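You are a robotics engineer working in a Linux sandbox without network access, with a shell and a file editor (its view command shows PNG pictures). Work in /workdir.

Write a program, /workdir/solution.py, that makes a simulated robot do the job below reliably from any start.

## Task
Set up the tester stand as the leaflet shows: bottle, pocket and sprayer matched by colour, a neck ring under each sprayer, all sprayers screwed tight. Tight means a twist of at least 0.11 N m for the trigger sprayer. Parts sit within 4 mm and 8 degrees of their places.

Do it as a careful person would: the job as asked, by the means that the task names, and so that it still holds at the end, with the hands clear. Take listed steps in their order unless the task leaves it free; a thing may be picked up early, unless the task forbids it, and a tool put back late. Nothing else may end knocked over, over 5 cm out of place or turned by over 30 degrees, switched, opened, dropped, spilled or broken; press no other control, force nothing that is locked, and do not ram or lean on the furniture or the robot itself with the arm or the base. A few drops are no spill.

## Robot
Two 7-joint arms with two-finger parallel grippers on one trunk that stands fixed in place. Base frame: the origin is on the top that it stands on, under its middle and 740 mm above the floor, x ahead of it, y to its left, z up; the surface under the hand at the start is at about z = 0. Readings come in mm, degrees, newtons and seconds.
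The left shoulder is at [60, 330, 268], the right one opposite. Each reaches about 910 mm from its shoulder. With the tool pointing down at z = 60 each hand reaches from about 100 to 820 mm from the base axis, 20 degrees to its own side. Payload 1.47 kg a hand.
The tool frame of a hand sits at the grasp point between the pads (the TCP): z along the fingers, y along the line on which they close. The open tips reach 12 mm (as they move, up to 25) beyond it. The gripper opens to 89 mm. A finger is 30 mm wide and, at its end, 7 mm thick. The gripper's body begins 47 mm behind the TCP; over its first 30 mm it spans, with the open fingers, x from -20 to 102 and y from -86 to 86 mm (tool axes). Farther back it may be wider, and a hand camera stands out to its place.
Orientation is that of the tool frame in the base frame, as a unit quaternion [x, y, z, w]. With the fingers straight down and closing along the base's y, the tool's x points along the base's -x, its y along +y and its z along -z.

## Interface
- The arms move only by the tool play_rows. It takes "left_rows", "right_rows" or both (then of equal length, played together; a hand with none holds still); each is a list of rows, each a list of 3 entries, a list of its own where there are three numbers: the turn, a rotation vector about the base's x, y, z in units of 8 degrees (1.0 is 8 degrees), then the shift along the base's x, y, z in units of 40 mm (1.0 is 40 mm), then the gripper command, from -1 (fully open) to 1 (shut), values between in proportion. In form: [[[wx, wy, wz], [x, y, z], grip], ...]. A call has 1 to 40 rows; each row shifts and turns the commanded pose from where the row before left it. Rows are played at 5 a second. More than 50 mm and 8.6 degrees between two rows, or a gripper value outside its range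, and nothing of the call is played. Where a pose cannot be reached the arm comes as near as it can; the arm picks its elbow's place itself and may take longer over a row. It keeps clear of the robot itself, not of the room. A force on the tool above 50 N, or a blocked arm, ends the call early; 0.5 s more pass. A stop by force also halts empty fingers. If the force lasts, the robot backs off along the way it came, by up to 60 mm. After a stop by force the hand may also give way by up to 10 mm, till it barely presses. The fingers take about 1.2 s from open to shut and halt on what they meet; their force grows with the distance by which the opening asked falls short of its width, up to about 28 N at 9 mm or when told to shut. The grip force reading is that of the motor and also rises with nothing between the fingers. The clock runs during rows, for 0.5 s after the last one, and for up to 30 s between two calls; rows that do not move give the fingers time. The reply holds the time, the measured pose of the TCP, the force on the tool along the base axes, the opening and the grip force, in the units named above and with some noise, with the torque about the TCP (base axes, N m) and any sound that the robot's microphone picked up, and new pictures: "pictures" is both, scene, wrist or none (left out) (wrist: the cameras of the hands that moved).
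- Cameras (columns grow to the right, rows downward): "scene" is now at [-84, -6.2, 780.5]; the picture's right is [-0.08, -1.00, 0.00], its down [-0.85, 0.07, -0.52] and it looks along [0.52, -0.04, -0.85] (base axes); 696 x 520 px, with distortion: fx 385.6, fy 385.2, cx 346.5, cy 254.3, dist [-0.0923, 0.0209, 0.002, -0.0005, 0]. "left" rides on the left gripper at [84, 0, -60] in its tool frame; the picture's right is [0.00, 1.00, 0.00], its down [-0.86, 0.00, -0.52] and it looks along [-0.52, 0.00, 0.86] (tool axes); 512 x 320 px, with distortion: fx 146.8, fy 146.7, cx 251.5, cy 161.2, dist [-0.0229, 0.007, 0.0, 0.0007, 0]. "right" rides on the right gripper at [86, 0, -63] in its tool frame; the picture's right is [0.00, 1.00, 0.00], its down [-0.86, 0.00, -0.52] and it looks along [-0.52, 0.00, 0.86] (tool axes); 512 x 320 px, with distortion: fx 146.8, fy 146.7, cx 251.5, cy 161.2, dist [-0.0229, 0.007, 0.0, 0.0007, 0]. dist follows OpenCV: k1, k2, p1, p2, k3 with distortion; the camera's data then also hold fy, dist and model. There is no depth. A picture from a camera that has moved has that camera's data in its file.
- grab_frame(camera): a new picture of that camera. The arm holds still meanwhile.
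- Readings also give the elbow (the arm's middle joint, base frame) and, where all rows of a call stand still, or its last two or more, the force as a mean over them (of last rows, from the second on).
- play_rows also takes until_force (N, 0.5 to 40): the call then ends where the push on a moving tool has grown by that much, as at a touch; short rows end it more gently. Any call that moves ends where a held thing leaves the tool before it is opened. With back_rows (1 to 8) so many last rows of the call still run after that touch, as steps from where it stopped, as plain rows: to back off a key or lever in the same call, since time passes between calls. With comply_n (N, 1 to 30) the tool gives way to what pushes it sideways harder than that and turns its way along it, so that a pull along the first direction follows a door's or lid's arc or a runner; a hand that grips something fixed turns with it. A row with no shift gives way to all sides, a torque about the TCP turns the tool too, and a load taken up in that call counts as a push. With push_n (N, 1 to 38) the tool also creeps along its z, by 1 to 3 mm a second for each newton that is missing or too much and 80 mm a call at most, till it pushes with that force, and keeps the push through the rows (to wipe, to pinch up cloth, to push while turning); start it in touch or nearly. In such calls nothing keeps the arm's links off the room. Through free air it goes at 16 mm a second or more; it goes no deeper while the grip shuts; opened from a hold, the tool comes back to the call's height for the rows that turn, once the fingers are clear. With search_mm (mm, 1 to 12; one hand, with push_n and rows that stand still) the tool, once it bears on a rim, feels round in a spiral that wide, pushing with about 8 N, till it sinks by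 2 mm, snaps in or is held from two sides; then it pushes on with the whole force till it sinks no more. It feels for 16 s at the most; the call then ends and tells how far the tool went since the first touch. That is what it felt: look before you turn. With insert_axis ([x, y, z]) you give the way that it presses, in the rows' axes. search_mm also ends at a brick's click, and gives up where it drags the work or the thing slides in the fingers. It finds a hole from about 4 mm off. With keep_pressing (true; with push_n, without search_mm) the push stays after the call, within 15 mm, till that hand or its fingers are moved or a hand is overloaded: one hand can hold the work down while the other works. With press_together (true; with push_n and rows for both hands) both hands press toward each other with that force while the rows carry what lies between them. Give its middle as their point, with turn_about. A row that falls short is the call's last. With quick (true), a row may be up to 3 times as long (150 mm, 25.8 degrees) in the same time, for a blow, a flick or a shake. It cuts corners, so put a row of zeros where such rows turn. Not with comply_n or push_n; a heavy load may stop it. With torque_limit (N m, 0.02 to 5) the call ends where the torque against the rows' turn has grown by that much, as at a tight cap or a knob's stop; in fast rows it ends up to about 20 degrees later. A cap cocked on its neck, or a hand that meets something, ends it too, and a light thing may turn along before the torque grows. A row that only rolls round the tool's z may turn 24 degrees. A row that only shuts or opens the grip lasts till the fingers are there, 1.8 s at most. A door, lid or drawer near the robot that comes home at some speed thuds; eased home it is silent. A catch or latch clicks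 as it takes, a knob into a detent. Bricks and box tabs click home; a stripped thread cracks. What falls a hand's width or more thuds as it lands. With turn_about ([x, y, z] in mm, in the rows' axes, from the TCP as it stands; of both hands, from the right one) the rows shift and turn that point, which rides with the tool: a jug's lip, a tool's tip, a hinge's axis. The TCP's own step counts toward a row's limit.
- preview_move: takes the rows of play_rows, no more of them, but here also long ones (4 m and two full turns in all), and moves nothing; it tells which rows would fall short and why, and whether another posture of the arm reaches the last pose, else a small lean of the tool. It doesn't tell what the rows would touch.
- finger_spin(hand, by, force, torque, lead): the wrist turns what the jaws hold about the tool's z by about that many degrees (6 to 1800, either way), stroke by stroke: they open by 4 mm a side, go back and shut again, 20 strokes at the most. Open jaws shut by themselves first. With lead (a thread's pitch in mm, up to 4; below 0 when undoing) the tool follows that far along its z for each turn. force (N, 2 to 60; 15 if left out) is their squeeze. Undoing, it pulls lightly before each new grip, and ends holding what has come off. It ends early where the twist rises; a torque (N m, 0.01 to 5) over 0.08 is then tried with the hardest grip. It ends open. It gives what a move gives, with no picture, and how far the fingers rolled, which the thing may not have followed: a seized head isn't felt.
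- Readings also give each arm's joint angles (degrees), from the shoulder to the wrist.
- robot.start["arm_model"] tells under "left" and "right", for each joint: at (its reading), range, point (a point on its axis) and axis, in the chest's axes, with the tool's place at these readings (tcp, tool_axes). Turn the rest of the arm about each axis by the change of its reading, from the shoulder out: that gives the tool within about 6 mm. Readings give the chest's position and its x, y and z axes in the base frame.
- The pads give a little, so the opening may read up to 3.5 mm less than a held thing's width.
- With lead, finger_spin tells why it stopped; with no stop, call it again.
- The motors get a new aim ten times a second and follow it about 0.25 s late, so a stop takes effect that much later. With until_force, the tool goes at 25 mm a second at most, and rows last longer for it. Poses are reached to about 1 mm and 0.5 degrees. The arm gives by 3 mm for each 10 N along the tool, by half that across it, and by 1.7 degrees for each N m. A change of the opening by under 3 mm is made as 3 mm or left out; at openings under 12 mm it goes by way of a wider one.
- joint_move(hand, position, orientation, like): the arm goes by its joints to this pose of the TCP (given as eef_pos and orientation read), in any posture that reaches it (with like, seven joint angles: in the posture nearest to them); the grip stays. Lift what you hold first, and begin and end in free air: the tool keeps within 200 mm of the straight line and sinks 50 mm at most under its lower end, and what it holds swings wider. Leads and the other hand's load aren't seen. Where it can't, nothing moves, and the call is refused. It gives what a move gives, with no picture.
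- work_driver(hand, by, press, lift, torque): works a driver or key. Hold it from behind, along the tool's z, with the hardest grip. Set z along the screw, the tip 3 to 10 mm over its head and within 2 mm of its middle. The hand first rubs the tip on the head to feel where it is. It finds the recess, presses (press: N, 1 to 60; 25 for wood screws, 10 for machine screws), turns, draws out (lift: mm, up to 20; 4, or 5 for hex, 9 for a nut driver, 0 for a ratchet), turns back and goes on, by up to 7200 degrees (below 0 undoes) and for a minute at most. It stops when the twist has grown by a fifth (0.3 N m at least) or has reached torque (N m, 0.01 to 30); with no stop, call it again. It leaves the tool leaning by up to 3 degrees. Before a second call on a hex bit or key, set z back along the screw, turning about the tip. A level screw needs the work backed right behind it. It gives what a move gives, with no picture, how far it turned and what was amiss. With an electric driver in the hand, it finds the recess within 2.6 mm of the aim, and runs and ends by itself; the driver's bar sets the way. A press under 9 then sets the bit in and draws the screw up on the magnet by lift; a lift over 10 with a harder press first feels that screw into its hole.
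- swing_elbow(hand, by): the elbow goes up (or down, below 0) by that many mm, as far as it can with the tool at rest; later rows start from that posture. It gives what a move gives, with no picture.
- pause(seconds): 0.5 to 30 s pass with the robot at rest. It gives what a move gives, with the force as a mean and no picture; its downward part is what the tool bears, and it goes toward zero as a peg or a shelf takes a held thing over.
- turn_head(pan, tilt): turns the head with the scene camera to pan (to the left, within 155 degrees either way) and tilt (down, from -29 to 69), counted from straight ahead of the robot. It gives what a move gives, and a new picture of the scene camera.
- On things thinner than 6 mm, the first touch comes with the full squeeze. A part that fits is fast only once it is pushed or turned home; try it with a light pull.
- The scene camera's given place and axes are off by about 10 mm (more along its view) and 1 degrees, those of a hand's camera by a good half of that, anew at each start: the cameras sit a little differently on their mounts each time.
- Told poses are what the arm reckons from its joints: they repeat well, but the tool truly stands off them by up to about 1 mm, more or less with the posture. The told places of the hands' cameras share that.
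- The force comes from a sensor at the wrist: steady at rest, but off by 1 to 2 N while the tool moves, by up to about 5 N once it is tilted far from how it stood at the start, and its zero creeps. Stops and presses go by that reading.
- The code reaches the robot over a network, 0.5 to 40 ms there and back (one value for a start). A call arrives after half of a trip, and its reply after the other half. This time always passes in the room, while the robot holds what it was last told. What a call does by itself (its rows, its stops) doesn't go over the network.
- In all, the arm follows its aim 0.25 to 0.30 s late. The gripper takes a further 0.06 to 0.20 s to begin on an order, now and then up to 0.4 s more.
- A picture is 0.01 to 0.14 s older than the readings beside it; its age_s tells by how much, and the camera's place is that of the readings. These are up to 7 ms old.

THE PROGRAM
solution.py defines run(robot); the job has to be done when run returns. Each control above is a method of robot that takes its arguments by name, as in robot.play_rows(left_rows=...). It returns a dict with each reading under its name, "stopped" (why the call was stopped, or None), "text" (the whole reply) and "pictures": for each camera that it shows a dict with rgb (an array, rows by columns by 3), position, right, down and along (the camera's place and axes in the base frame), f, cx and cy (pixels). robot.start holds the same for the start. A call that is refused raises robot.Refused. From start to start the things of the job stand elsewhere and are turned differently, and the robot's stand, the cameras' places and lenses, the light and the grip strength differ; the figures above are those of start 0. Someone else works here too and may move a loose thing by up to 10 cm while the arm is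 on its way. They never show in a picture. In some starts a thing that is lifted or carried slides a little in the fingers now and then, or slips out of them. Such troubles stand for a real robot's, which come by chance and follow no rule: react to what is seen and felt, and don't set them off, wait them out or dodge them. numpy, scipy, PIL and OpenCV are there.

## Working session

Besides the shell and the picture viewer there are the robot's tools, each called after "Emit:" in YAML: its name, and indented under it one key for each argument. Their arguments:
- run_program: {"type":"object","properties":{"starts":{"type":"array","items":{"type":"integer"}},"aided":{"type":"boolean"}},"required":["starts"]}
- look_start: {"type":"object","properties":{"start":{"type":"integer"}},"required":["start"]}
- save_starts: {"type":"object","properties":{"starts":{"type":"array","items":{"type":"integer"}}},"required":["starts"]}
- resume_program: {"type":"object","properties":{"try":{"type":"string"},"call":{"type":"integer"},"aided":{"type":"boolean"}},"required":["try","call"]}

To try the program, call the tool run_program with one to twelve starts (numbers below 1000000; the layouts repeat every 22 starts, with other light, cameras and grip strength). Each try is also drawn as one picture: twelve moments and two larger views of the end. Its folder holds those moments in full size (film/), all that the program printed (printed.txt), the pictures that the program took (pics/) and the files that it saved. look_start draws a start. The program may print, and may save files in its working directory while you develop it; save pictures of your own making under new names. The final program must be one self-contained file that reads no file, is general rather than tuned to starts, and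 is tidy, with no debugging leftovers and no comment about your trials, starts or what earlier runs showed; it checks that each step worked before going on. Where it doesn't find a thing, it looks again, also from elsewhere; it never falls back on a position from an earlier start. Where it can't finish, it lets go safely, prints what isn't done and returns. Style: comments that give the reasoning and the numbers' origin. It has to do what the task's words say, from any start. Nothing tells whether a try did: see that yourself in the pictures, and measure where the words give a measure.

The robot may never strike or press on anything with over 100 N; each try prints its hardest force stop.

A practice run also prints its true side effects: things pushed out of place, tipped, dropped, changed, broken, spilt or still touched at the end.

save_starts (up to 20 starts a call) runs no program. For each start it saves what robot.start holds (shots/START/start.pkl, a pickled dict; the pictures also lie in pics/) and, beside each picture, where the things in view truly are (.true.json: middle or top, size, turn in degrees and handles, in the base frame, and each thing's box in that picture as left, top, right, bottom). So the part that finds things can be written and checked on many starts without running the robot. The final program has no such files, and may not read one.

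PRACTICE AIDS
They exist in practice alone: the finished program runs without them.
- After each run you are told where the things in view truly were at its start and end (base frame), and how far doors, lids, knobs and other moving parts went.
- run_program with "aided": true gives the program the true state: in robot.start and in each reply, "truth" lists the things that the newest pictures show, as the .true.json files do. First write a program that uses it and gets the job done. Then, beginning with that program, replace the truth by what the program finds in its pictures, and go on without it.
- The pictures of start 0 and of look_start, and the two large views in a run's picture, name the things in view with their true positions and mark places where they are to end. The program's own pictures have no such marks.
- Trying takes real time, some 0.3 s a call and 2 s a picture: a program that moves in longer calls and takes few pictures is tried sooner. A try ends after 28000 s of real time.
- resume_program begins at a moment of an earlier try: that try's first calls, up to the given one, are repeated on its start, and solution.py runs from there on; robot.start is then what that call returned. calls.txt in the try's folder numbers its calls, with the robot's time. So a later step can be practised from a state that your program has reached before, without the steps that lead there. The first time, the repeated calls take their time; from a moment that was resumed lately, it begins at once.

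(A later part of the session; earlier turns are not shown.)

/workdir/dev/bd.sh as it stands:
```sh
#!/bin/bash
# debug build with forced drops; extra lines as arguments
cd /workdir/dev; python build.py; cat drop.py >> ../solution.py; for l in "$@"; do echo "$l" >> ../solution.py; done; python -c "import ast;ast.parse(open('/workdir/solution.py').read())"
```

```bash
cd /workdir; cat dev/s8_hands.py
```

```text
from s7_bench import *  #DEV

# ---------------------------------------------------------------- picking up and handing over

# The tool's pose in the thing's frame, and whether the thing can be put in its place with this grasp.
Grasp = collections.namedtuple('Grasp', 'pose width cost placing')
BACK = shift(z=-80)     # from here the hand camera has the grasp point in the middle of its picture
NEAR = shift(z=-42)     # here the fingertips are just clear of the thing, whatever the grasp
CLEAR = shift(z=-60)    # to here the hand draws back when it has let go
# A grasp by one hand: its opening and posture, and from where (in the tool frame) it looks and goes in.
Pick = collections.namedtuple('Pick', 'hand grasp opening joints back', defaults=[None, BACK])
# How far each kind goes down from where it first meets its place.
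ENTRY = {'bottle': POCKET_DEPTH, 'ring': MOUTH - SHOULDER, 'sprayer': TUBE + 3, 'post': SOCKET_DEPTH,
         'sign': SIGN_DEPTH}
HOVER = 12.0    # a held thing is measured this far over its place: more than it is likely to have slid
ODD = 100       # what an odd posture adds to a pick's cost: more than any usual pick costs
# How a lying thing may be lifted out: straight up, or a little up (45 mm clear the stand's step), aside and up.
WAYS_OUT = [[Z * 140]] + [[Z * lift, moved(turn(Z, azimuth), X * aside), Z * (140 - lift)]
                          for aside in (5, 12, 25, 55, 90, 140) for lift in (10, 45) for azimuth in range(0, 360, 20)]
# Hand-overs are made low and in front of the stand if there is room, so that little can fall far.
MEETING_PLACES = [(x, y, z) for z in (230, 320, 410) for x in (260, 350, 440) for y in (0, -110, 110)]
MEETING_SWINGS = [turn(Z, yaw) @ turn(Y, -pitch) @ turn(X, roll)
                  for pitch in (0, 30, -30, 60) for yaw, roll in ((0, 0), (0, 20), (0, -20), (25, 0), (-25, 0))]


def grasps_at(tips, approach, closing, width, yaws=(0,), tilts=(0,), cost=0.0, placing=False):
    """Grasps with the fingertips at tips, turned about the thing's z, and tilted both ways about the closing line.

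    Tilted, the leading corner of a finger (30 mm wide) keeps that depth and moves toward the middle.
    """
    grasps = []
    for yaw, tilt, side in itertools.product(yaws, {*tilts, *np.negative(tilts)}, (1, -1)):
        axes, slope = np.eye(4), math.sin(math.radians(tilt))
        axes[:3, :3] = np.c_[np.cross(closing, approach) * side, closing * side, approach]
        pose = turn(Z, yaw) @ at(tips, axes) @ shift(12 * slope, 0, -15 * abs(slope)) @ turn(Y, tilt)
        grasps.append(Grasp(pose @ shift(z=-tip_depth(width)), width, cost + abs(tilt) / 15, placing))
    return grasps


@functools.cache
def grasps_of(kind):
    """Tilted grasps reach under the rack, and near an arm's foot, where its elbow cannot fold enough."""
    half_round, both_sides = range(0, 180, 15), (0, 180)
    if kind == 'bottle':
        # By the neck; by the body if it has fallen over; across the neck if the body lies against something.
        return (grasps_at(Z * (SHOULDER + 3), -Z, Y, 24, half_round, (0, 20, 35), placing=True)
                + grasps_at((12, 0, 70), X, Y, 63.4, both_sides, (0, 30, 45))
                + grasps_at((0, 12, 70), Y, X, 42, both_sides, (0, 30, 45))
                + grasps_at((10, 0, SHOULDER + 21), X, Y, 24, range(0, 360, 15), (0, 30), cost=5))
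    if kind == 'ring':          # upright, upside down and on its side
        return (grasps_at(Z * 3, -Z, Y, 39.5, half_round, (0, 15, 28), placing=True)
                + grasps_at(Z * 3, -Z, Y, 39.5, half_round, (45, 58))
                + grasps_at(Z * 15, Z, Y, 40.7, half_round, (0, 20, 35, 45, 58))
                + grasps_at((7, 0, 9), X, Y, 40, range(0, 360, 15), (0, 20))
                + grasps_at((-3, 0, 9), X, Z, 18, range(0, 360, 15), cost=1)
                + grasps_at((-11, 0, 9), X, Z, 18, range(0, 360, 15), cost=3))
    if kind == 'sprayer':
        # By the head from above. With the camera at the nozzle's end, the trigger would hide the tube.
        grasps = [grasp for grasp in grasps_at(Z * 29, -Z, Y, 26, placing=True) if grasp.pose[0, 0] > 0]
        # A lying one is taken by its tube, which leaves the head free for the other hand.
        for z, yaw, beyond in itertools.product((-30, -52, -74, -95), (0, 12, -12, 25, -25, 45, -45), (12, 7)):
            grasps += grasps_at((0, beyond, z), Y, X, 4.2, (yaw, yaw + 180), (0, 20, 40, 60),
                                abs(yaw) / 12 + abs(z + 45) / 50 + 6 / beyond)
        for side, beyond in itertools.product((1, -1), (9, 2)):     # by the head, only to draw it into the open
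            grasps += grasps_at((-8.4, beyond * side, 41), Y * side, X, 76, (0,), (0, 20, 40, 60), 6 + 4 / beyond)
            grasps += grasps_at((19, beyond * side, 27), Y * side, Z, 53.5, (0,), (0, 20, 40), 7 + 4 / beyond)
        return grasps
    if kind == 'post':
        grasps = [grasp for end in (1, -1) for grasp in grasps_at(Z * 92 * end, -Z * end, Y, 16, (0, 90), placing=True)]
        for z in (0, 35, -35, 70, -70):     # across, as it lies; near its middle it does not swing
            grasps += grasps_at((5, 0, z), X, Y, 16, range(0, 360, 90), (0, 25, 45), abs(z) / 40)
        return grasps
    # The sign: by its board, off the middle only to move it, and by its socket if it has fallen over.
    grasps = grasps_at(Z * 57, -Z, X, 4.6, tilts=(0, 20, 30, 40, 55), placing=True)
    for y in (25, -25, 48, -48):
        grasps += grasps_at((0, y, 62), -Z, X, 4.6, tilts=(0, 15, 30, 45), cost=1)
    return grasps + grasps_at((7, 0, 10), X, Y, 24.7, both_sides, (0, 30, 45))


def path(start, shifts, stride):
    """Poses along shifts. The first 10 mm are left out, as what lies against something does so on any way."""
    corners = itertools.accumulate(shifts, lambda pose, step: shift(*step) @ pose, initial=start)
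    return [pose for one, two in itertools.pairwise(corners) for pose in leg(one, two, stride)
            if apart(pose, start) > 10.1]


def points_down(tool, within):
    return lean(tool) > 180 - within


def off_the_table(tool, opening):
    return (carried_points(opening, None, 4.0) @ tool[2, :3]).min() + tool[2, 3] > 2.3


def untidiness(thing):
    """The rank of the way in which the thing lies; a way that is not listed ranks last."""
    ups = [unit(up) for up, _ in rests_of(thing)]
    near = [any((thing.pose @ alike)[2, :3] @ up > 0.95 for alike in ALIKE[thing.kind]) for up in ups]
    return (near + [True]).index(True)


def handiest_rest(thing, grip, opening):
    """The rank and pose of the handiest way in which the thing can be set down with this grip."""
    ups = list(enumerate(up for up, _ in rests_of(thing)))
    if thing.kind == 'ring':        # it is so flat that it falls back on its base from a slant of up to 67 degrees
        ups[1:1] = [(0, moved(turn(Y, slant), Z)) for slant in (25, 45)]
    for rank, up in ups:
        rest = resting(thing.shape, up)
        rest = min((rest @ alike for alike in ALIKE[thing.kind]), key=lambda pose: (pose @ inverse(grip))[2, 2])
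        if points_down(rest @ inverse(grip), 66) and off_the_table(rest @ inverse(grip), opening):
            return rank, rest
    return math.inf, None


def strain(joints):
    """Grows as the last joint nears its limit, or as the elbow or the wrist folds up or straightens."""
    return ((joints[6] / 130) ** 2 + max(joints[3] - 152, 0) / 6 + max(55 - joints[3], 0) / 15
            + max(joints[5] - 115, 0) / 20 + max(25 - abs(joints[5]), 0) / 10)


def rights(thing, grasp):
    """Whether a bottle, ring or sign that has fallen over can be set down in a handier way with this grasp."""
    return (thing.kind in ('bottle', 'ring', 'sign')
            and handiest_rest(thing, inverse(grasp.pose), grasp.width)[0] < untidiness(thing))


class Hands:
    """Gets a thing into a hand that can put it in its place."""

    def __init__(self, bench):
        self.bench, self.robot = bench, bench.robot
        self.grasp = None       # how the thing in hand was gripped
        self.righting = False   # whether it was gripped only to be set down the right way up
        self.tried = []         # tool poses that were tried in this step and have not got it done
        self.misses = collections.Counter()     # how often the fingers did not get hold of each thing
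        DEBUG.hands = self  #DEV

    # ------------------------------------------------------------ planning

    def times_tried(self, tool):
        """What has failed is not simply repeated: tool poses near one that was tried count as the same."""
        return sum(apart(tool, pose) < 15 and angle_between(tool, pose) < 12 for pose in self.tried)

    def picks(self, hand, thing):
        """The grasps for which the hand has room and which its arm can reach, best first. Odd postures come last."""
        arm, space, ranked = self.robot.arms[hand], self.bench.space(hand, thing), []
        for grasp in grasps_of(thing.kind):
            tool = thing.pose @ grasp.pose
            for spare in (22, 12) if points_down(tool, 68) and off_the_table(tool, grasp.width) else ():
                opening = min(grasp.width + spare, WIDE)
                gap = space.gap(moved(tool, carried_points(opening, None, 4.0)), enough=12)
                for index, joints in enumerate([arm.posture(tool), *arm.odd_postures(tool)] if gap > 3.5 else ()):
                    if joints is not None and space.admits([joints], opening, 3):
                        cost = grasp.cost + 15 / min(gap, 12) + 20 / spare + strain(joints)
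                        cost += 1.5 * self.times_tried(tool) + ODD * (index > 0)
                        ranked.append((cost, Pick(hand, grasp, opening, joints)))
                if gap >= 12:
                    break
        return [pick for _, pick in sorted(ranked, key=lambda entry: entry[0])]

    def ways_out(self, thing):
        """The ways, best first, on which a lying thing grazes others hardly more than it must."""
        space, points = Space(None, self.bench.known(thing) + [MAST]), thing.shape.cloud(4.0)[0]
        grazing = [space.crowding(points, path(thing.pose, way, 5), 3.5) for way in WAYS_OUT]
        # Each point that passes within 2 mm counts about 2; each mm aside is made to count 0.3.
        ranked = sorted(zip(grazing, WAYS_OUT), key=lambda entry: entry[0] + 0.3 * np.linalg.norm(sum(entry[1])[:2]))
        return [way for cost, way in ranked if cost < 1.5 * min(grazing) + 20]

    def way_out(self, hand, thing, grasp, joints, ways_out):
        """The shifts by which the gripped thing comes free, or None: a sprayer may lie partly under the rack."""
        if thing.kind == 'sprayer' and lean(thing.pose) < 40:       # its tube is in a hole, aslant if it fell back
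            return [thing.pose[:3, 2] * (TUBE + 15)] if grasp.pose[2, 3] > 0 else None
        if lean(thing.pose) < 30:
            return [Z * 10]
        space, tool = self.bench.space(hand, thing), thing.pose @ grasp.pose
        return next((way for way in ways_out(thing)
                     if space.follow(joints, path(tool, way, 15), grasp.width, 3) is not None), None)

    def with_a_way(self, hand, thing, picks):
        """Those of picks with a free way there and out again."""
        start, itself = self.robot.joints(hand), Space(self.robot.arms[hand], [thing])
        space, everything, ways = self.bench.space(hand, thing), self.bench.space(hand), functools.cache(self.ways_out)
        if not everything.route(start, space.arm.tool(space.arm.parked), self.robot.opening(hand)):
            start = space.arm.parked        # the hand is in a tight spot, and will back off first
        for pick in picks:
            tool = thing.pose @ pick.grasp.pose
            if not (itself.fits(tool, pick.opening, 1.5) and self.way_out(hand, thing, pick.grasp, pick.joints, ways)):
                continue
            for ready in (tool @ BACK, raised(tool @ NEAR, 40)):        # the elbow may not fold enough for the first
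                way = everything.route(start, ready, pick.opening, like=pick.joints)
                poses = leg(ready, tool @ NEAR, 8) + leg(tool @ NEAR, tool, 8)
                if way and space.follow(way.joints, poses, pick.opening, 3) is not None:
                    yield pick._replace(back=inverse(tool) @ ready)
                    break

    def placement(self, hand, thing, grip, goals):
        """Of the poses in which the thing may end, the one that this hand and grip reach most easily. Or None."""
        arm, options = self.robot.arms[hand], []
        for goal in goals:
            tool = goal @ inverse(grip)
            above = raised(tool, ENTRY[thing.kind] + HOVER)
            joints = arm.posture(above) if points_down(tool, 70) else None
            if joints is not None:
                options.append((strain(joints), joints, leg(above, tool) + leg(tool, tool @ CLEAR), goal))
        arm_parts = self.bench.parked_parts(other(hand))
        # The fingers go close by the things that carry the place.
        for _, joints, poses, goal in sorted(options, key=lambda option: option[0]):
            hosts = [host for host in self.bench.known() if np.linalg.norm((host.pose - goal)[:2, 3]) < 15]
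            if self.bench.space(hand, thing, *hosts, arm_parts=arm_parts).follow(joints, poses, 50, 6) is not None:
                return goal
        return None

    def meetings(self, giver, thing, grip, opening, goals):
        """Ways for the other hand to take the thing over and place it, as (the giver's pose, the taker's pick)."""
        bench, taker, arms = self.bench, other(giver), self.robot.arms
        alone = Space(arms[taker], [Thing('hand', hand_shape(round(opening)), inverse(grip))])
        picks = [Pick(taker, grasp, grasp.width + 24) for grasp in grasps_of(thing.kind)
                 if grasp.placing and not grasp.cost]
        picks = [pick for pick in picks if alone.fits(pick.grasp.pose, pick.opening, 4, table=False)
                 and self.placement(taker, thing, inverse(pick.grasp.pose), goals) is not None]
        # The farther apart the two hands, the better.
        picks.sort(key=lambda pick: -round(apart(pick.grasp.pose, inverse(grip)), -1))
        space = bench.space(giver, thing)
        for place, pick in itertools.product(MEETING_PLACES, picks[:4]):
            # The two tools make a V, each leaning toward its own side, with the giver's camera uppermost.
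            tools = inverse(grip), pick.grasp.pose
            half = math.acos(np.clip(tools[0][:3, 2] @ tools[1][:3, 2], -1, 1)) / 2
            wanted = [(0, -arms[hand].side * math.sin(half), -math.cos(half)) for hand in (giver, taker)]
            square = turn(Rotation.align_vectors(wanted + [Z], [tools[0][:3, 2], tools[1][:3, 2], tools[0][:3, 0]],
                                                 (1, 1, 0.01))[0].as_rotvec(degrees=True))
            for swing in MEETING_SWINGS:
                pose = shift(*place) @ swing @ square @ shift(*-(tools[0] + tools[1])[:3, 3] / 2)
                give, take = (pose @ tool for tool in tools)
                giving, ready = arms[giver].posture(give), arms[taker].posture(take @ BACK)
                if (giving is None or ready is None or max(strain(giving), strain(ready)) > 2 or self.times_tried(give)
                        or not space.admits([giving], opening, 20, thing.put(grip))):
                    continue
                room = bench.space(taker, thing, arm_parts=[MAST, *arms[giver].parts(giving, give, opening)])
                if (room.follow(ready, leg(take @ BACK, take), pick.opening, 4) is not None
                        and arms[giver].track(giving, leg(give, give @ BACK))):
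                    yield give, pick

    def choose(self, things, goals):
        """The thing and pick that lead to one of goals in the fewest steps."""
        picks = functools.cache(self.picks)

        def options(suits, tries=2):
            for thing in things:
                for hand in self.bench.hands_for(thing.middle()):
                    suited = (pick for pick in picks(hand, thing)
                              if suits(thing, pick.grasp) and self.times_tried(thing.pose @ pick.grasp.pose) < tries)
                    for pick in itertools.islice(self.with_a_way(hand, thing, suited), 8):
                        yield thing, pick, inverse(pick.grasp.pose)

        for thing, pick, grip in options(lambda thing, grasp: grasp.placing):
            if self.placement(pick.hand, thing, grip, goals) is not None:
                return thing, pick
        for thing, pick, _ in options(rights):
            return thing, pick
        for thing, pick, grip in options(lambda thing, grasp: not grasp.placing):
            if any(self.meetings(pick.hand, thing, grip, pick.grasp.width, goals)):
                return thing, pick
        for thing, pick, _ in options(lambda thing, grasp: True, math.inf):       # to move it to a better spot
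            return thing, pick
        raise HemmedIn(f'no hand can get at the {things[0].name}')

    def in_the_way(self, thing):
        """The loose neighbours without any one of which a hand could get at the thing."""
        found = []
        for neighbour in self.bench.known(thing, *self.bench.fixed):
            if cdist(neighbour.points(), thing.points()).min() < 150:
                pose, neighbour.pose = neighbour.pose, None
                if any(any(self.with_a_way(hand, thing, self.picks(hand, thing))) for hand in HANDS):
                    found.append(neighbour)
                neighbour.pose = pose
        return found

    # ------------------------------------------------------------ doing

    def grip(self, hand, thing, grasp):
        """Goes in, the last of it by touch, and shuts the fingers."""
        robot, tool = self.robot, thing.pose @ grasp.pose
        self.bench.glide(hand, tool @ NEAR, self.bench.space(hand, thing), exact=True)
        if robot.touch(hand, tool, 5) and apart(robot.pose(hand), tool) > 3:
            robot.go(hand, tool @ NEAR)
            raise Trouble(f'the {hand} hand touched something on its way to the {thing.name}')
        opening = robot.asked[hand]
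        robot.open_to(hand, max(grasp.width - 12, 0))       # 9 mm short of the width gives the full force
        DEBUG.log('  gripped', thing.name, robot.opening(hand), robot.force(hand), (inverse(robot.pose(hand)) @ tool)[:3, 3])  #DEV
        # The pads give by up to 3.5 mm.
        if not max(grasp.width - 5, 0.5) < robot.opening(hand) < grasp.width + 4:
            robot.open_to(hand, opening)
            robot.go(hand, tool @ NEAR)
            raise Trouble(f'the {hand} hand did not get hold of the {thing.name}')
        # Shutting, the pads draw the thing to the middle between them and turn it square to them.
        missed = inverse(robot.pose(hand)) @ tool
        remaining = twist(np.r_[missed[:3, 3], rotvec(missed)] * (1, 0, 1, 0, 1, 0))
        self.grasp, self.bench.grips[hand] = grasp, (thing, remaining @ inverse(grasp.pose))

    def take(self, things, goals):
        """Grips one of things and tells with which hand. It looks again on arrival, as things get moved."""
        bench, robot = self.bench, self.robot
        for _ in range(5):
            if all(thing.pose is None for thing in things):
                bench.seek(things[0])
            bench.seek_all()
            located = [thing for thing in things if thing.pose is not None]
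            if not located:
                continue
            thing, (hand, grasp, opening, like, back) = self.choose(located, goals)
            DEBUG.tag = 'pick'; DEBUG.log('pick', thing.name, hand, (thing.pose @ grasp.pose)[:3, 3], f'tilt {180 - lean(thing.pose @ grasp.pose):.0f}', opening, grasp.cost, like.round())  #DEV
            planned = thing.pose
            self.tried.append(planned @ grasp.pose)
            robot.open_to(hand, opening)
            bench.travel(hand, planned @ grasp.pose @ back, like)
            views = [robot.view(hand)]
            if not bench.refresh(views, thing):
                if thing.pose is not None:      # else it may just show badly from here, so this counts as a try
                    self.tried.pop()
                bench.find(views, around(planned[:3, 3], 300))
            elif (offset(thing, planned, thing.pose) < 10
                  and bench.space(hand, thing).fits(thing.pose @ grasp.pose, opening, 2)):
                self.righting = rights(thing, grasp)
                try:
                    self.grip(hand, thing, grasp)
                    return hand
                except Trouble:
                    self.misses[thing] += 1
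                    if self.misses[thing] % 2 == 0:     # it is not where it seems to be, and is sought anew
                        bench.forget(thing)
                    raise
        raise Trouble(f'the {things[0].name} was never where it had been seen')

    def pick_up(self, things, goals):
        """Lifts one of things by touch, and puts it back if it catches on something. Tells with which hand."""
        hand = self.take(things, goals)
        robot, thing, way = self.robot, self.bench.grips[hand][0], []
        for step in self.way_out(hand, thing, self.grasp, robot.joints(hand), self.ways_out) or WAYS_OUT[0]:
            DEBUG.log('  way out', step) if not step[2] else 0  #DEV
            way.append(robot.pose(hand))
            if robot.touch(hand, shift(*step) @ way[-1], 8):
                if robot.holds(hand):
                    for pose in reversed(way):
                        robot.touch(hand, pose, 5)
                    self.let_go(hand)
                raise Trouble(f'the {thing.name} did not come free')
        return hand

    def let_go(self, hand):
        """Opens by 10 mm a side and draws back along the fingers."""
        bench, robot, space = self.bench, self.robot, self.bench.space(hand)
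        del bench.grips[hand]
        robot.open_to(hand, min(robot.opening(hand) + 20, WIDE))
        with contextlib.suppress(Balked):       # the other arm may be in the way of the last of it
            bench.glide(hand, robot.pose(hand) @ CLEAR, space)

    def hand_over(self, giver, goals):
        """The other hand measures the held thing and takes it over. Tells whether there was a way."""
        bench, robot, taker = self.bench, self.robot, other(giver)
        thing, grip = bench.grips[giver]
        bench.park(taker)
        space = bench.space(giver)
        for give, pick in self.meetings(giver, thing, grip, robot.opening(giver), goals):
            if bench.route(giver, give, space):
                break
        else:
            return False
        DEBUG.tag = 'over'; DEBUG.log('hand over', thing.name, give[:3, 3])  #DEV
        self.tried.append(give)
        robot.open_to(taker, pick.opening)
        bench.travel(giver, give)
        for _ in range(3):
            ready = robot.pose(giver) @ bench.grips[giver][1] @ pick.grasp.pose @ BACK
            bench.travel(taker, ready)
            bench.measure(giver, [robot.view(taker)], ACROSS_HAND)
            if apart(thing.pose @ pick.grasp.pose @ BACK, ready) < 10:
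                break
        self.grip(taker, thing, pick.grasp)
        self.let_go(giver)
        bench.park(giver)
        return True

    def set_down(self, hand):
        """Puts the held thing on a free spot that both hands reach with ease, or an upright sprayer in the rack."""
        bench, robot = self.bench, self.robot
        thing, grip = bench.grips[hand]
        space, rest = bench.space(hand), handiest_rest(thing, grip, robot.opening(hand))[1]
        if rest is None:
            hover = TUBE + HOVER
            poses = sorted((hole for hole in bench.rack_holes() if space.gap(moved(hole, [Z * 30])) > 25),
                           key=lambda hole: -apart(hole, thing.pose))
        else:
            hover, spots = 25, sorted(itertools.product(range(140, 580, 40), range(-520, 560, 40)),
                                      key=lambda spot: math.dist(spot, (260, 0)))
            poses = (shift(*spot) @ turn(Z, yaw) @ rest for spot in spots for yaw in range(0, 360, 45))
            poses = (pose for pose in poses if space.gap(thing.put(pose).points(), enough=50) > 45)
        for tool in (pose @ inverse(grip) for pose in poses):
            joints = None if self.times_tried(tool) else space.arm.posture(tool)
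            if (joints is not None and strain(joints) < 2
                    and space.follow(joints, leg(tool, tool @ CLEAR, 10), robot.opening(hand) + 20, 3) is not None
                    and bench.route(hand, raised(tool, hover), space)):
                DEBUG.log('set down', thing.name, (tool @ grip)[:3, 3], f'lean {lean(tool @ grip):.0f}')  #DEV
                self.tried.append(tool)
                bench.travel(hand, raised(tool, hover))
                robot.touch(hand, raised(tool, -1), 3)
                if apart(robot.pose(hand), tool) > 15:
                    raise Trouble(f'the {thing.name} met something on its way down')
                self.let_go(hand)
                if thing.kind == 'ring':        # it rocks or rolls to rest, so it is looked for anew
                    bench.forget(thing)
                return
        raise Trouble(f'there is no free spot for the {thing.name}')

    def fetch(self, things, goals):
        """Gives the hand that holds one of things, and the pose among goals in which it can put it."""
        bench = self.bench
        for _ in range(7):
            try:
                hand = next(iter(bench.grips), None) or self.pick_up(things, goals)
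            except HemmedIn:
                neighbours = [each for thing in things if thing.pose is not None for each in self.in_the_way(thing)]
                if not neighbours:
                    raise
                hand = self.pick_up(neighbours, [])
            wanted = bench.grips[hand][0] in things
            goal = self.placement(hand, *bench.grips[hand], goals) if wanted and self.grasp.placing else None
            if goal is not None:
                return hand, goal
            if not wanted or self.grasp.placing or self.righting or not self.hand_over(hand, goals):
                self.set_down(hand)
        raise Trouble(f'no hand gets the {things[0].name} to its place')

    def recover(self):
        """After trouble: notes what has left the fingers, frees what is not carried and gets the hands some room."""
        bench, robot = self.bench, self.robot
        robot.call('pause', seconds=2)      # for what fell to come to rest
        bench.known()
        for hand in HANDS:
            if hand in bench.grips:
                robot.open_to(hand, robot.asked[hand])      # a stop halts the fingers; empty ones now shut
            if hand in bench.grips and not robot.holds(hand):
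                DEBUG.log('  dropped', robot.pose(hand)[:3, 3], [(t['centre'], t['tilt']) for t in DEBUG.truth if bench.grips[hand][0].kind in t['name']])  #DEV
                bench.forget(bench.grips.pop(hand)[0])
            elif hand not in bench.grips and robot.holds(hand):
                robot.open_to(hand, min(robot.opening(hand) + 16, WIDE))
        if len(bench.grips) == 2:       # the giver's grasp is the older one
            self.let_go(next(iter(bench.grips)))
        for hand in HANDS:
            space = bench.space(hand, arm_parts=[MAST])
            if not space.fits(robot.pose(hand), robot.opening(hand), 10, bench.load(hand)):
                bench.back_off(hand)
```

```bash
cd /workdir; nproc; ls runs | tail -30; for d in runs/052*; do echo $d; tail -1 $d/log.txt | cut -c1-150; ls -l --time-style=full-iso $d/log.txt | awk '{print $7}'; done
```

```text
2
050_start110
050_start111
050_start112
050_start113
050_start114
050_start115
050_start116
050_start117
050_start118
050_start119
050_start120
050_start121
051_start122
051_start123
051_start124
051_start125
051_start126
051_start127
051_start128
051_start129
051_start130
051_start131
052_start125
052_start132
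052_start133
052_start134
052_start135
052_start136
052_start137
052_start138
runs/052_start125
[ 78 2446s] placed sign [-0.12  1.59  0.02] [ 0.01 -0.04  0.39] 0.87 off [ 0.1 -0.2 -0.5] t 1717.50
04:24:32.577535124
runs/052_start132
[211 6148s] TROUBLE the white bottle in its pocket - no hand can get at the white bottle t 2643.20
05:26:31.497368112
runs/052_start133
[ 58 1790s] TROUBLE the white bottle in its pocket - no hand can get at the white bottle t 763.70
04:13:53.981563803
runs/052_start134
[252 7770s] placed sign [-0.44  0.43 -0.02] [ 0.04 -0.14  0.29] 0.91 off [-0.   0.6 -0.5] t 4146.60
05:53:29.585295445
runs/052_start135
[377 9664s] TROUBLE the white bottle in its pocket - no hand can get at the white bottle t 4801.00
06:24:50.869210959
runs/052_start136
[358 9338s] TROUBLE the green bottle in its pocket - the green bottle was not found t 4540.90
06:19:42.304186915
runs/052_start137
[446 12093s] TROUBLE the white sprayer tight on its bottle - the white sprayer did not come free t 6190.00
07:05:19.441101895
runs/052_start138
[ 78 2489s] TROUBLE the white bottle in its pocket - no hand can get at the white bottle t 964.60
04:25:12.393533336
```

```bash
cd /workdir; cat dev/s6_search.py; cat dev/s5_motion.py
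```

```text
from s2_shapes import *  #DEV
from s5_motion import *  #DEV

# ---------------------------------------------------------------- searching the table

TABLE = ((-100, 720), (-800, 850))      # where things may be: from and to, in x and in y
ELSEWHERE = 3       # pale things look much alike, so this many other places are tried besides the likeliest


def likeness(image, material):
    """How much each pixel looks like the material, from 0 to 1."""
    image = cv2.GaussianBlur(image, (0, 0), 0.7)
    bright, chroma = image.mean(2), features(image)[..., :3]
    strength, tint = np.linalg.norm(chroma, axis=2), chroma[..., 2] - chroma[..., 0]
    if material in ('white', 'steel'):      # as bright as the beige table, but bluer by about 0.03
        return ramp(tint, 0.008, 0.02) * ramp(strength, 0.09, 0.05) * ramp(bright, 0.45, 0.6)
    if material == 'slate':
        return ramp(tint, 0.01, 0.03) * ramp(strength, 0.15, 0.1) * ramp(bright, 0.75, 0.6)
    if material == 'dark':
        return ramp(bright, 0.6, 0.45) * ramp(strength, 0.2, 0.1)
    if material == 'post':
        around = cv2.medianBlur(np.clip(bright * 160, 1, 255).astype(np.uint8), 41) / 160
        return ramp(bright / around, 0.92, 0.8) * ramp(strength, 0.06, 0.03)
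    if material == 'paper':     # print shows as fine detail all over
        detail = np.abs(bright - cv2.GaussianBlur(bright, (0, 0), 2)) > 0.03
        return ramp(cv2.GaussianBlur(detail.astype(np.float32), (0, 0), 5), 0.1, 0.3)
    expected = EXPECTED[MATERIAL[material], :3]
    along = chroma @ unit(expected)
    return ramp(along / np.linalg.norm(expected), 0.2, 0.45) * ramp(along / (strength + 1e-6), 0.85, 0.93)


def on_plane(view, picture, corner, pitch, cells):
    """An undistorted picture laid out on a level grid that begins at corner; its rows go along x."""
    to_camera = view.lens @ inverse(view.pose)[:3] @ np.c_[np.r_[Y * pitch, 0], np.r_[X * pitch, 0], np.r_[corner, 1]]
    laid = cv2.warpPerspective(picture, to_camera, cells[::-1], flags=cv2.INTER_LINEAR | cv2.WARP_INVERSE_MAP)
    ahead = np.add.outer(to_camera[2, 1] * np.arange(cells[0]), to_camera[2, 0] * np.arange(cells[1]))
    return laid * (ahead + to_camera[2, 2] > 0)[..., None]


def template(shape, rest, pitch):
    """Points just inside a material count for the thing; points round it, as seen from above, count against.

    Gives (material, points, weight). Each material that is more than a speck has the same say. Upright, the
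    white bottle hardly stands out from the table, so then the dark speck of its mouth counts, too.
    """
    points, normals, materials = shape.cloud(4.0)
    speck = 0 if lean(rest) < 1 and np.mean(materials == MATERIAL['white']) > 0.5 else 0.035
    names = [name for name in LOOKS if name != 'print' and np.mean(materials == MATERIAL[name]) > speck]
    random, groups = np.random.default_rng(0), []
    for name in names:
        inside = random.permutation(moved(rest, points - normals)[materials == MATERIAL[name]])
        outside = inside + 3 * pitch * unit(random.normal(size=inside.shape) * (1, 1, 0))
        outside = outside[cKDTree(inside[:, :2]).query(outside[:, :2])[0] > 1.8 * pitch]
        for some, sign in ((inside[:160], 1), (outside[:160], -1)):
            groups.append((name, some, sign / len(some) / len(names)))
    return groups


def scan(views, thing, rests, others, area, count=5, highest=0):
    """The count likeliest poses of a thing that lies in one of the ways of rests, and the best at other places.

    The colour of each point over the table is averaged over all views in which neither the robot nor
    another known thing covers it. The thing's template is then slid and turned through that volume,
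    on the table or up to highest over it.
    """
    radius = thing.shape.radius
    pitch = 8.0 if radius > (40 if highest else 140) else 4.0
    cell, rim, (low, high) = np.array([1, 1, 2]) * pitch, math.ceil(radius / pitch) + 5, np.transpose(area)
    nx, ny, nz = np.ceil(np.r_[high - low, highest] / cell).astype(int) + 1
    free = [np.minimum(view.depths(others), view.robot_depths()) == FAR for view in views]
    rests = [(resting(thing.shape, up), period) for up, period in rests]
    top = max(moved(rest, thing.shape.corners)[:, 2].max() for rest, _ in rests) + highest

    @functools.cache
    def volume(material):
        heights, total = np.arange(0.5, top / cell[2] + 2) * cell[2], 0
        for view, mask in zip(views, free):
            picture = np.dstack([likeness(view.image, material) * mask, mask]).astype(np.float32)
            picture = cv2.undistort(picture, view.lens, view.distortion)
            total += np.array([on_plane(view, picture, np.r_[low - rim * pitch, height], pitch,
                                        (nx + 2 * rim, ny + 2 * rim)) for height in heights])
        return total[..., 0] / (total[..., 1] + 0.3)

    found = []
    for rest, period in rests:
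        groups = template(thing.shape, rest, pitch)
        for yaw in np.arange(0, period, min(math.degrees(2 * pitch / radius), 15 if highest else 10)):
            score = 0
            for material, points, weight in groups:
                points, likely = moved(turn(Z, yaw), points) / cell, volume(material)
                cells = np.c_[np.round(points[:, :2]) + rim, np.maximum(points[:, 2], 0)].astype(int).tolist()
                score += weight * sum(likely[k:k + nz, i:i + nx, j:j + ny] for i, j, k in cells)
            for _ in range(1 + ELSEWHERE):
                k, i, j = np.unravel_index(score.argmax(), score.shape)
                found.append((score.max(), shift(*np.r_[low, 0] + cell * (i, j, k)) @ turn(Z, yaw) @ rest))
                score[:, max(i - rim, 0):i + rim, max(j - rim, 0):j + rim] = -1
    distinct = []
    for _, pose in sorted(found, key=lambda entry: -entry[0]):
        if len(distinct) < count:
            new = all(offset(thing, pose, other) > 10 for other in distinct)
        else:
            new = all(np.linalg.norm(moved(pose - other, thing.shape.middle)) > radius for other in distinct)
        if new and len(distinct) < count + ELSEWHERE:
            distinct.append(pose)
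    return distinct


def offset(thing, one, two):
    """How far the thing's surface in one pose strays from its surface in the other."""
    points = thing.shape.cloud(10.0)[0]
    return cKDTree(moved(one, points)).query(moved(two, points))[0].max()


def resting(shape, up):
    """The pose in which a shape lies on the table, over the origin, with that direction of its own up."""
    pose = turn(Rotation.align_vectors([Z], [up])[0].as_rotvec(degrees=True))
    return shift(*-moved(pose, shape.middle)[:2], -moved(pose, shape.corners)[:, 2].min()) @ pose
from s3_view import *  #DEV
from s4_arm import *  #DEV

# ---------------------------------------------------------------- planning and making moves

WALL = 740.0        # nothing of the robot goes farther ahead: the wall stands behind the table
OVERHEAD = 185.0    # on longer ways all stays above a standing bottle, wherever one may have been put
CLOSE = 7.0         # a way that leads nearer than this to something is gone by touch: twice what a thing may be off
SWING_STEP = np.array([3, 3, 3, 3, 6, 6, 12])     # degrees of each joint that move the hand some 25 mm
# Detours: the shoulder leans back and the elbow folds, which draws the hand in. The tool keeps its tilt,
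# or else is tipped outward, away from the arm's own column.
BENDS = [np.array([0, -back, 0, fold, 0, back - fold - tipped, 0])
         for tipped in (0, 30) for back, fold in ((8, 0), (15, 10), (25, 28), (30, 5), (38, 45))]
# A planned move: a shift upward by rows, postures for joint_move, the last pose and the joints there.
Way = collections.namedtuple('Way', 'rise swings goal joints')


def leg(start, goal, stride=34.0):
    """One tool pose a row, straight from start (left out) to goal, easing in and out."""
    way, swing = (goal - start)[:3, 3], rotvec(inverse(start) @ goal)
    # A row may turn 8.6 degrees and go 50 mm.
    count = math.ceil(max(np.linalg.norm(way) / stride, np.linalg.norm(swing) / 7.5)) + 2
    speed = np.minimum(np.minimum(np.arange(count) + 1, count - np.arange(count)), 3)
    return [shift(*way * part) @ start @ turn(swing, part) for part in np.cumsum(speed) / speed.sum()]


def raised(pose, height):
    return shift(z=height) @ pose


class Space:
    """The room that one arm has among things that stand still. A load's pose is in the tool frame."""

    def __init__(self, arm, things):
        self.arm, self.tree = arm, cKDTree(np.vstack([thing.points() for thing in things]))

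    def gap(self, points, radii=0.0, enough=30.0):
        return np.min(self.tree.query(points, distance_upper_bound=enough + np.max(radii))[0] - radii)

    def fits(self, pose, opening, margin, load=None, table=True):
        """Whether the hand and its load keep margin from all things, and stay off the table and the wall."""
        points = moved(pose, carried_points(opening, load, 4.0 if margin < 8 else 10.0))
        inside = points[:, 2].min() > 1 and points[:, 0].max() < WALL
        return (inside or not table) and self.gap(points, enough=margin) >= margin

    def crowding(self, points, poses, margin):
        """A measure of how many of points come within margin of things, and how far, as they go through poses."""
        points = np.vstack([moved(pose, points) for pose in poses])
        return np.sum(np.maximum(margin - self.tree.query(points, distance_upper_bound=margin)[0], 0) ** 2)

    def gaps(self, start, goal, opening, load):
        """Poses on a straight way, each with the room that the hand and its load have there."""
        points = carried_points(opening, load, 4.0)
        return ((pose, self.gap(moved(pose, points), enough=CLOSE)) for pose in leg(start, goal, 6))

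    def roomiest(self, options, opening, load):
        """Of options (start, goal, outcome), the outcome of the first roomy way, else of the least tight one.

        The first 10 mm do not count, as the hand has work to do close by things.
        """
        best, most = None, 2.0
        for start, goal, outcome in options:
            room = CLOSE
            for pose, gap in self.gaps(start, goal, opening, load):
                room = min(room, gap) if apart(start, pose) > 10 else room
                if room <= most:
                    break
            else:
                best, most = outcome, room
            if most == CLOSE:
                break
        return best

    def admits(self, postures, opening, margin, load=None):
        """Whether the whole arm is clear of all things and of itself in these postures."""
        arm, column, lower = self.arm, slice(len(COLUMN)), slice(-len(LOWER_ARM), None)
        above_wrist = arm.carrier < 5
        for posture in postures[::-1]:
            balls, radii, pose = arm.balls(posture), arm.radii, arm.tool(posture)
            hand = moved(pose, carried_points(opening, load, 10.0))
            if (np.min(cdist(balls[lower], balls[column]) - radii[lower, None] - radii[column]) < 0
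                    or np.min(cdist(hand, balls[column]) - radii[column]) < 3
                    or np.min(cdist(hand, balls[above_wrist][column.stop:]) - radii[above_wrist][column.stop:]) < 20
                    or np.min(balls[lower, 2] - radii[lower]) < 10 or np.max(balls[:, 0] + radii) > WALL + 40
                    or self.gap(balls[column.stop:], radii[column.stop:]) < 10
                    or not self.fits(pose, opening, margin, load)):
                return False
        return True

    def follow(self, joints, poses, opening, margin, load=None):
        """The joints after rows through poses, or None where the arm falls short or comes too near."""
        postures = self.arm.track(joints, poses)
        return postures[-1] if postures and self.admits(postures[1:], opening, margin, load) else None

    def route(self, joints, goal, opening, load=None, like=None):
        """A way to goal: straight if it is near, else rows up, a swing of the joints and rows down. Or None.

        It ends with the elbow straight up, or with elbow and wrist as in like.
        """
        arm, start = self.arm, self.arm.tool(joints)
        same_posture = like is None or np.abs(like - joints).max() < 45
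        if apart(start, goal) < 130 and angle_between(start, goal) < 40 and same_posture:
            after = self.follow(joints, leg(start, goal), opening, 3, load)
            if after is not None and self.roomiest([(start, goal, True)], opening, load):
                return Way(np.eye(4), [], goal, after)
        if arm.posture(goal, like) is None or not self.fits(goal, opening, 3, load):
            return None

        def above(pose, height):
            """Free poses at that height: straight over pose, back along the fingers, and aslant to four sides."""
            lift, along = height - pose[2, 3], pose[:3, 2] * (1, 1, 0) / min(pose[2, 2], -0.7)
            slants = (0 * X, along, 0.4 * X, -0.4 * X, 0.4 * Y, -0.4 * Y)
            highs = [arm.drawn_in(shift(*lift * (Z + slant)) @ pose) for slant in slants] if lift > 0 else [pose]
            return (high for high in highs if self.fits(high, opening, 15, load))

        def ways_up(height):
            for first in above(start, height):
                high = self.follow(joints, leg(start, first), opening, 1, load)
                if high is not None:
                    yield start, first, (first @ inverse(start), high)

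        def ways_down(height):
            for last in above(goal, height):
                over = arm.posture(last, like)
                after = None if over is None else self.follow(over, leg(last, goal), opening, 3, load)
                if after is not None:
                    yield goal, last, (over, after)

        way_up = functools.cache(lambda height: self.roomiest(ways_up(height), opening, load))
        way_down = functools.cache(lambda height: self.roomiest(ways_down(height), opening, load))
        # Both ends are raised alike if they can be; each has to be so high that all of it is overhead.
        least = [OVERHEAD - (carried_points(opening, load, 10.0) @ pose[2, :3]).min() for pose in (start, goal)]
        ends = []
        for height in max(least) + np.array([0, 30, 60, 90, 125, 170]):
            down = way_down(height) or way_down(least[1])
            up = down and (way_up(height) or way_up(least[0]))
            if up and not (ends and up is ends[-1][0] and down is ends[-1][1]):
                ends.append((up, down))
                if swings := self.swing([up[1], down[0]], opening, load):
                    return Way(up[0], swings, goal, down[1])
        for bend, ((rise, high), (over, after)) in itertools.product(BENDS, ends[::2]):
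            if swings := self.swing([high, high + bend, over + bend, over], opening, load):
                return Way(rise, swings, goal, after)
        return None

    def swing(self, corners, opening, load):
        """Postures for joint_move that lead through corners, or None."""
        swings = []
        for one, two in itertools.pairwise(corners):
            between = np.linspace(one, two, 2 + int(np.abs((two - one) / SWING_STEP).max()))
            if self.arm.slack(two) < 0 or not self.admits(between, opening, 15, load):
                return None
            swings += self.pieces(one, two)
        return swings

    def pieces(self, one, two):
        """Halves a swing till joint_move has no cause to leave the way that was checked.

        That control evens out the tool's tilt between the ends, which can dip a long load by a hand's width.
        """
        ups = np.array([self.arm.tool(posture)[2, :3] for posture in np.linspace(one, two, 5)])
        uneven = np.linalg.norm(ups - unit(np.linspace(ups[0], ups[-1], 5)), axis=1).max()
        if uneven < math.radians(4) and np.abs(two - one)[:6].max() < 80:
            return [two]
        return self.pieces(one, (one + two) / 2) + self.pieces((one + two) / 2, two)


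def carried_points(opening, load, pitch):
    """Points on the hand and its load, in the tool frame."""
    hand = hand_shape(round(opening)).cloud(pitch)[0]
    return hand if load is None else np.vstack([hand, load.points(pitch)])


class Robot:
    """The robot's controls, in poses and millimetres."""

    def __init__(self, controls):
        self.controls, self.reading = controls, controls.start
        self.arms = {hand: Arm(hand, controls.start) for hand in HANDS}
        self.cameras = {name: Camera() for name in ('scene', *HANDS)}
        self.asked = {hand: self.opening(hand) for hand in HANDS}

    def call(self, control, **arguments):
        try:
            reply = getattr(self.controls, control)(**arguments)
        except self.controls.Refused as refusal:
            raise Balked(f'{control} was refused: {refusal}') from None
        if 'left_eef_pos' in reply:
            self.reading = reply
        DEBUG.truth = reply.get('truth', DEBUG.truth); DEBUG.seen += DEBUG.truth if DEBUG.survey_only else []  #DEV
        return reply

    def pose(self, hand):
        turned = Rotation.from_quat(self.reading[f'{hand}_orientation']).as_rotvec(degrees=True)
        return shift(*self.reading[f'{hand}_eef_pos']) @ turn(turned)

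    def joints(self, hand):
        return np.array(self.reading[f'{hand}_joint angles'])

    def opening(self, hand):
        return self.reading[f'{hand}_grip_width']

    def holds(self, hand):
        """Whether something keeps the fingers from the opening asked."""
        return self.opening(hand) > self.asked[hand] + 1.5

    def force(self, hand):
        return np.array(self.reading[f'{hand}_ft_force'])

    def torque(self, hand):
        return np.array(self.reading[f'{hand}_torque'])

    def wrench(self, hand):
        """Force and torque on the tool at rest. The torque is told as one noisy reading, so four are averaged."""
        readings = [self.call('pause', seconds=0.5) for _ in range(4)]
        return np.mean([[reading[f'{hand}_mean force'], reading[f'{hand}_torque']] for reading in readings], 0)

    def parts(self, *hands):
        return [MAST] + [part for hand in hands
                         for part in self.arms[hand].parts(self.joints(hand), self.pose(hand), self.opening(hand))]

    def view(self, camera):
        picture = self.call('grab_frame', camera=camera)['pictures'][camera]
        DEBUG.snap(camera, picture, self.reading, self); DEBUG.last = camera, picture  #DEV
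        return View(picture, self.cameras[camera], self.parts(*HANDS))

    def play(self, hand, poses, rest=2, **options):
        """Goes through poses, one a row, and rests. Tells why it was stopped, if it was."""
        grip = float(np.clip(1 - 2 * self.asked[hand] / WIDE, -1, 1))
        poses = [self.pose(hand), *poses]
        rows = [[(rotvec(b @ inverse(a)) / 8).tolist(), ((b - a)[:3, 3] / 40).tolist(), grip]
                for a, b in itertools.pairwise(poses + poses[-1:] * rest)]
        for first in range(0, len(rows), 40):
            stopped = self.call('play_rows', **{f'{hand}_rows': rows[first:first + 40]}, **options)['stopped']
            if stopped:
                return stopped
        return None

    def confirm(self, hand, goal, stopped, within):
        """Checks that a move through free air was not stopped and has ended at goal."""
        if stopped:
            raise Trouble(f'the {hand} hand was {stopped}')
        if apart(self.pose(hand), goal) > within:
            DEBUG.log('  short', hand, goal[:3, 3], self.pose(hand)[:3, 3], self.joints(hand), self.reading['text'].split('\n')[0][:150])  #DEV
            raise Balked(f'the {hand} hand fell short')

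    def go(self, hand, goal, exact=False):
        """Goes straight through free air. With exact, what the arm lags behind is made good."""
        stopped = self.play(hand, leg(self.pose(hand), goal))
        if not stopped and exact and 0.3 < apart(self.pose(hand), goal) < 8:
            stopped = self.play(hand, [goal])
        self.confirm(hand, goal, stopped, 8)

    def touch(self, hand, goal, force):
        """Goes straight and slowly toward goal, till the push has grown by force; tells whether it stopped."""
        return bool(self.play(hand, leg(self.pose(hand), goal, 5), rest=1, until_force=force))

    def swing(self, hand, posture):
        """Goes by the joints, which is quick and leaves the arm in a known posture."""
        arm, start = self.arms[hand], self.joints(hand)
        pose, change = arm.tool(posture), np.abs(posture - start)
        try:
            stopped = self.call('joint_move', hand=hand, position=pose[:3, 3].tolist(), like=posture.tolist(),
                                orientation=Rotation.from_matrix(pose[:3, :3]).as_quat().tolist())['stopped']
        except Balked:      # it wants more room from the other arm than rows do, so they take the same way
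            DEBUG.log('  balked, by rows', hand, pose[:3, 3])  #DEV
            count = 2 + int(max(change.sum() / 8, change[:4].sum() / 2.5))      # within a row's limits
            stopped = self.play(hand, [arm.tool(joints) for joints in np.linspace(start, posture, count)[1:]])
        self.confirm(hand, pose, stopped, 15)

    def open_to(self, hand, opening):
        self.asked[hand] = opening
        self.play(hand, [], rest=3)


def viewpoint(target, distance, azimuth, pitch):
    """The tool pose whose camera looks at target along azimuth, pitch degrees below the level."""
    tool = turn(Z, azimuth) @ turn(Y, pitch - math.degrees(math.asin(SIGHT[2]))) @ DOWN
    return at(target - tool[:3, :3] @ (LENS + distance * SIGHT), tool)
```

```bash
cd /workdir; dev/bd.sh "DROP.P = dict(bottle=1, ring=0.3, sprayer=0.5, post=0.5, sign=0.5)" "_log = DEBUG.log.__func__" "def _capped(c, *a):" "    _log(c, *a)" "    if _time.time() - c.t0 > 5400 and not hasattr(c, 'over'): c.over = 1; _log(c, 'TIME CAP'); raise DEBUG.Enough()" "DEBUG.log = classmethod(_capped)"; tail -12 solution.py
```

```text
2349 lines
        for count in range(2, 200):
            poses = [arm.tool(j) for j in np.linspace(start, posture, count)]
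            if all(apart(a, b) < 45 and angle_between(a, b) < 8 for a, b in itertools.pairwise([self.pose(hand)] + poses[1:])): break
        if stopped := _dropping(self, hand, poses[1:]): raise Trouble(stopped)
    _swing(self, hand, posture)
Robot.play, Robot.swing, Hands.grip = _play2, _swing2, _grip2
DROP.P = dict(bottle=1, ring=0.3, sprayer=0.5, post=0.5, sign=0.5)
_log = DEBUG.log.__func__
def _capped(c, *a):
    _log(c, *a)
    if _time.time() - c.t0 > 5400 and not hasattr(c, 'over'): c.over = 1; _log(c, 'TIME CAP'); raise DEBUG.Enough()
DEBUG.log = classmethod(_capped)
```

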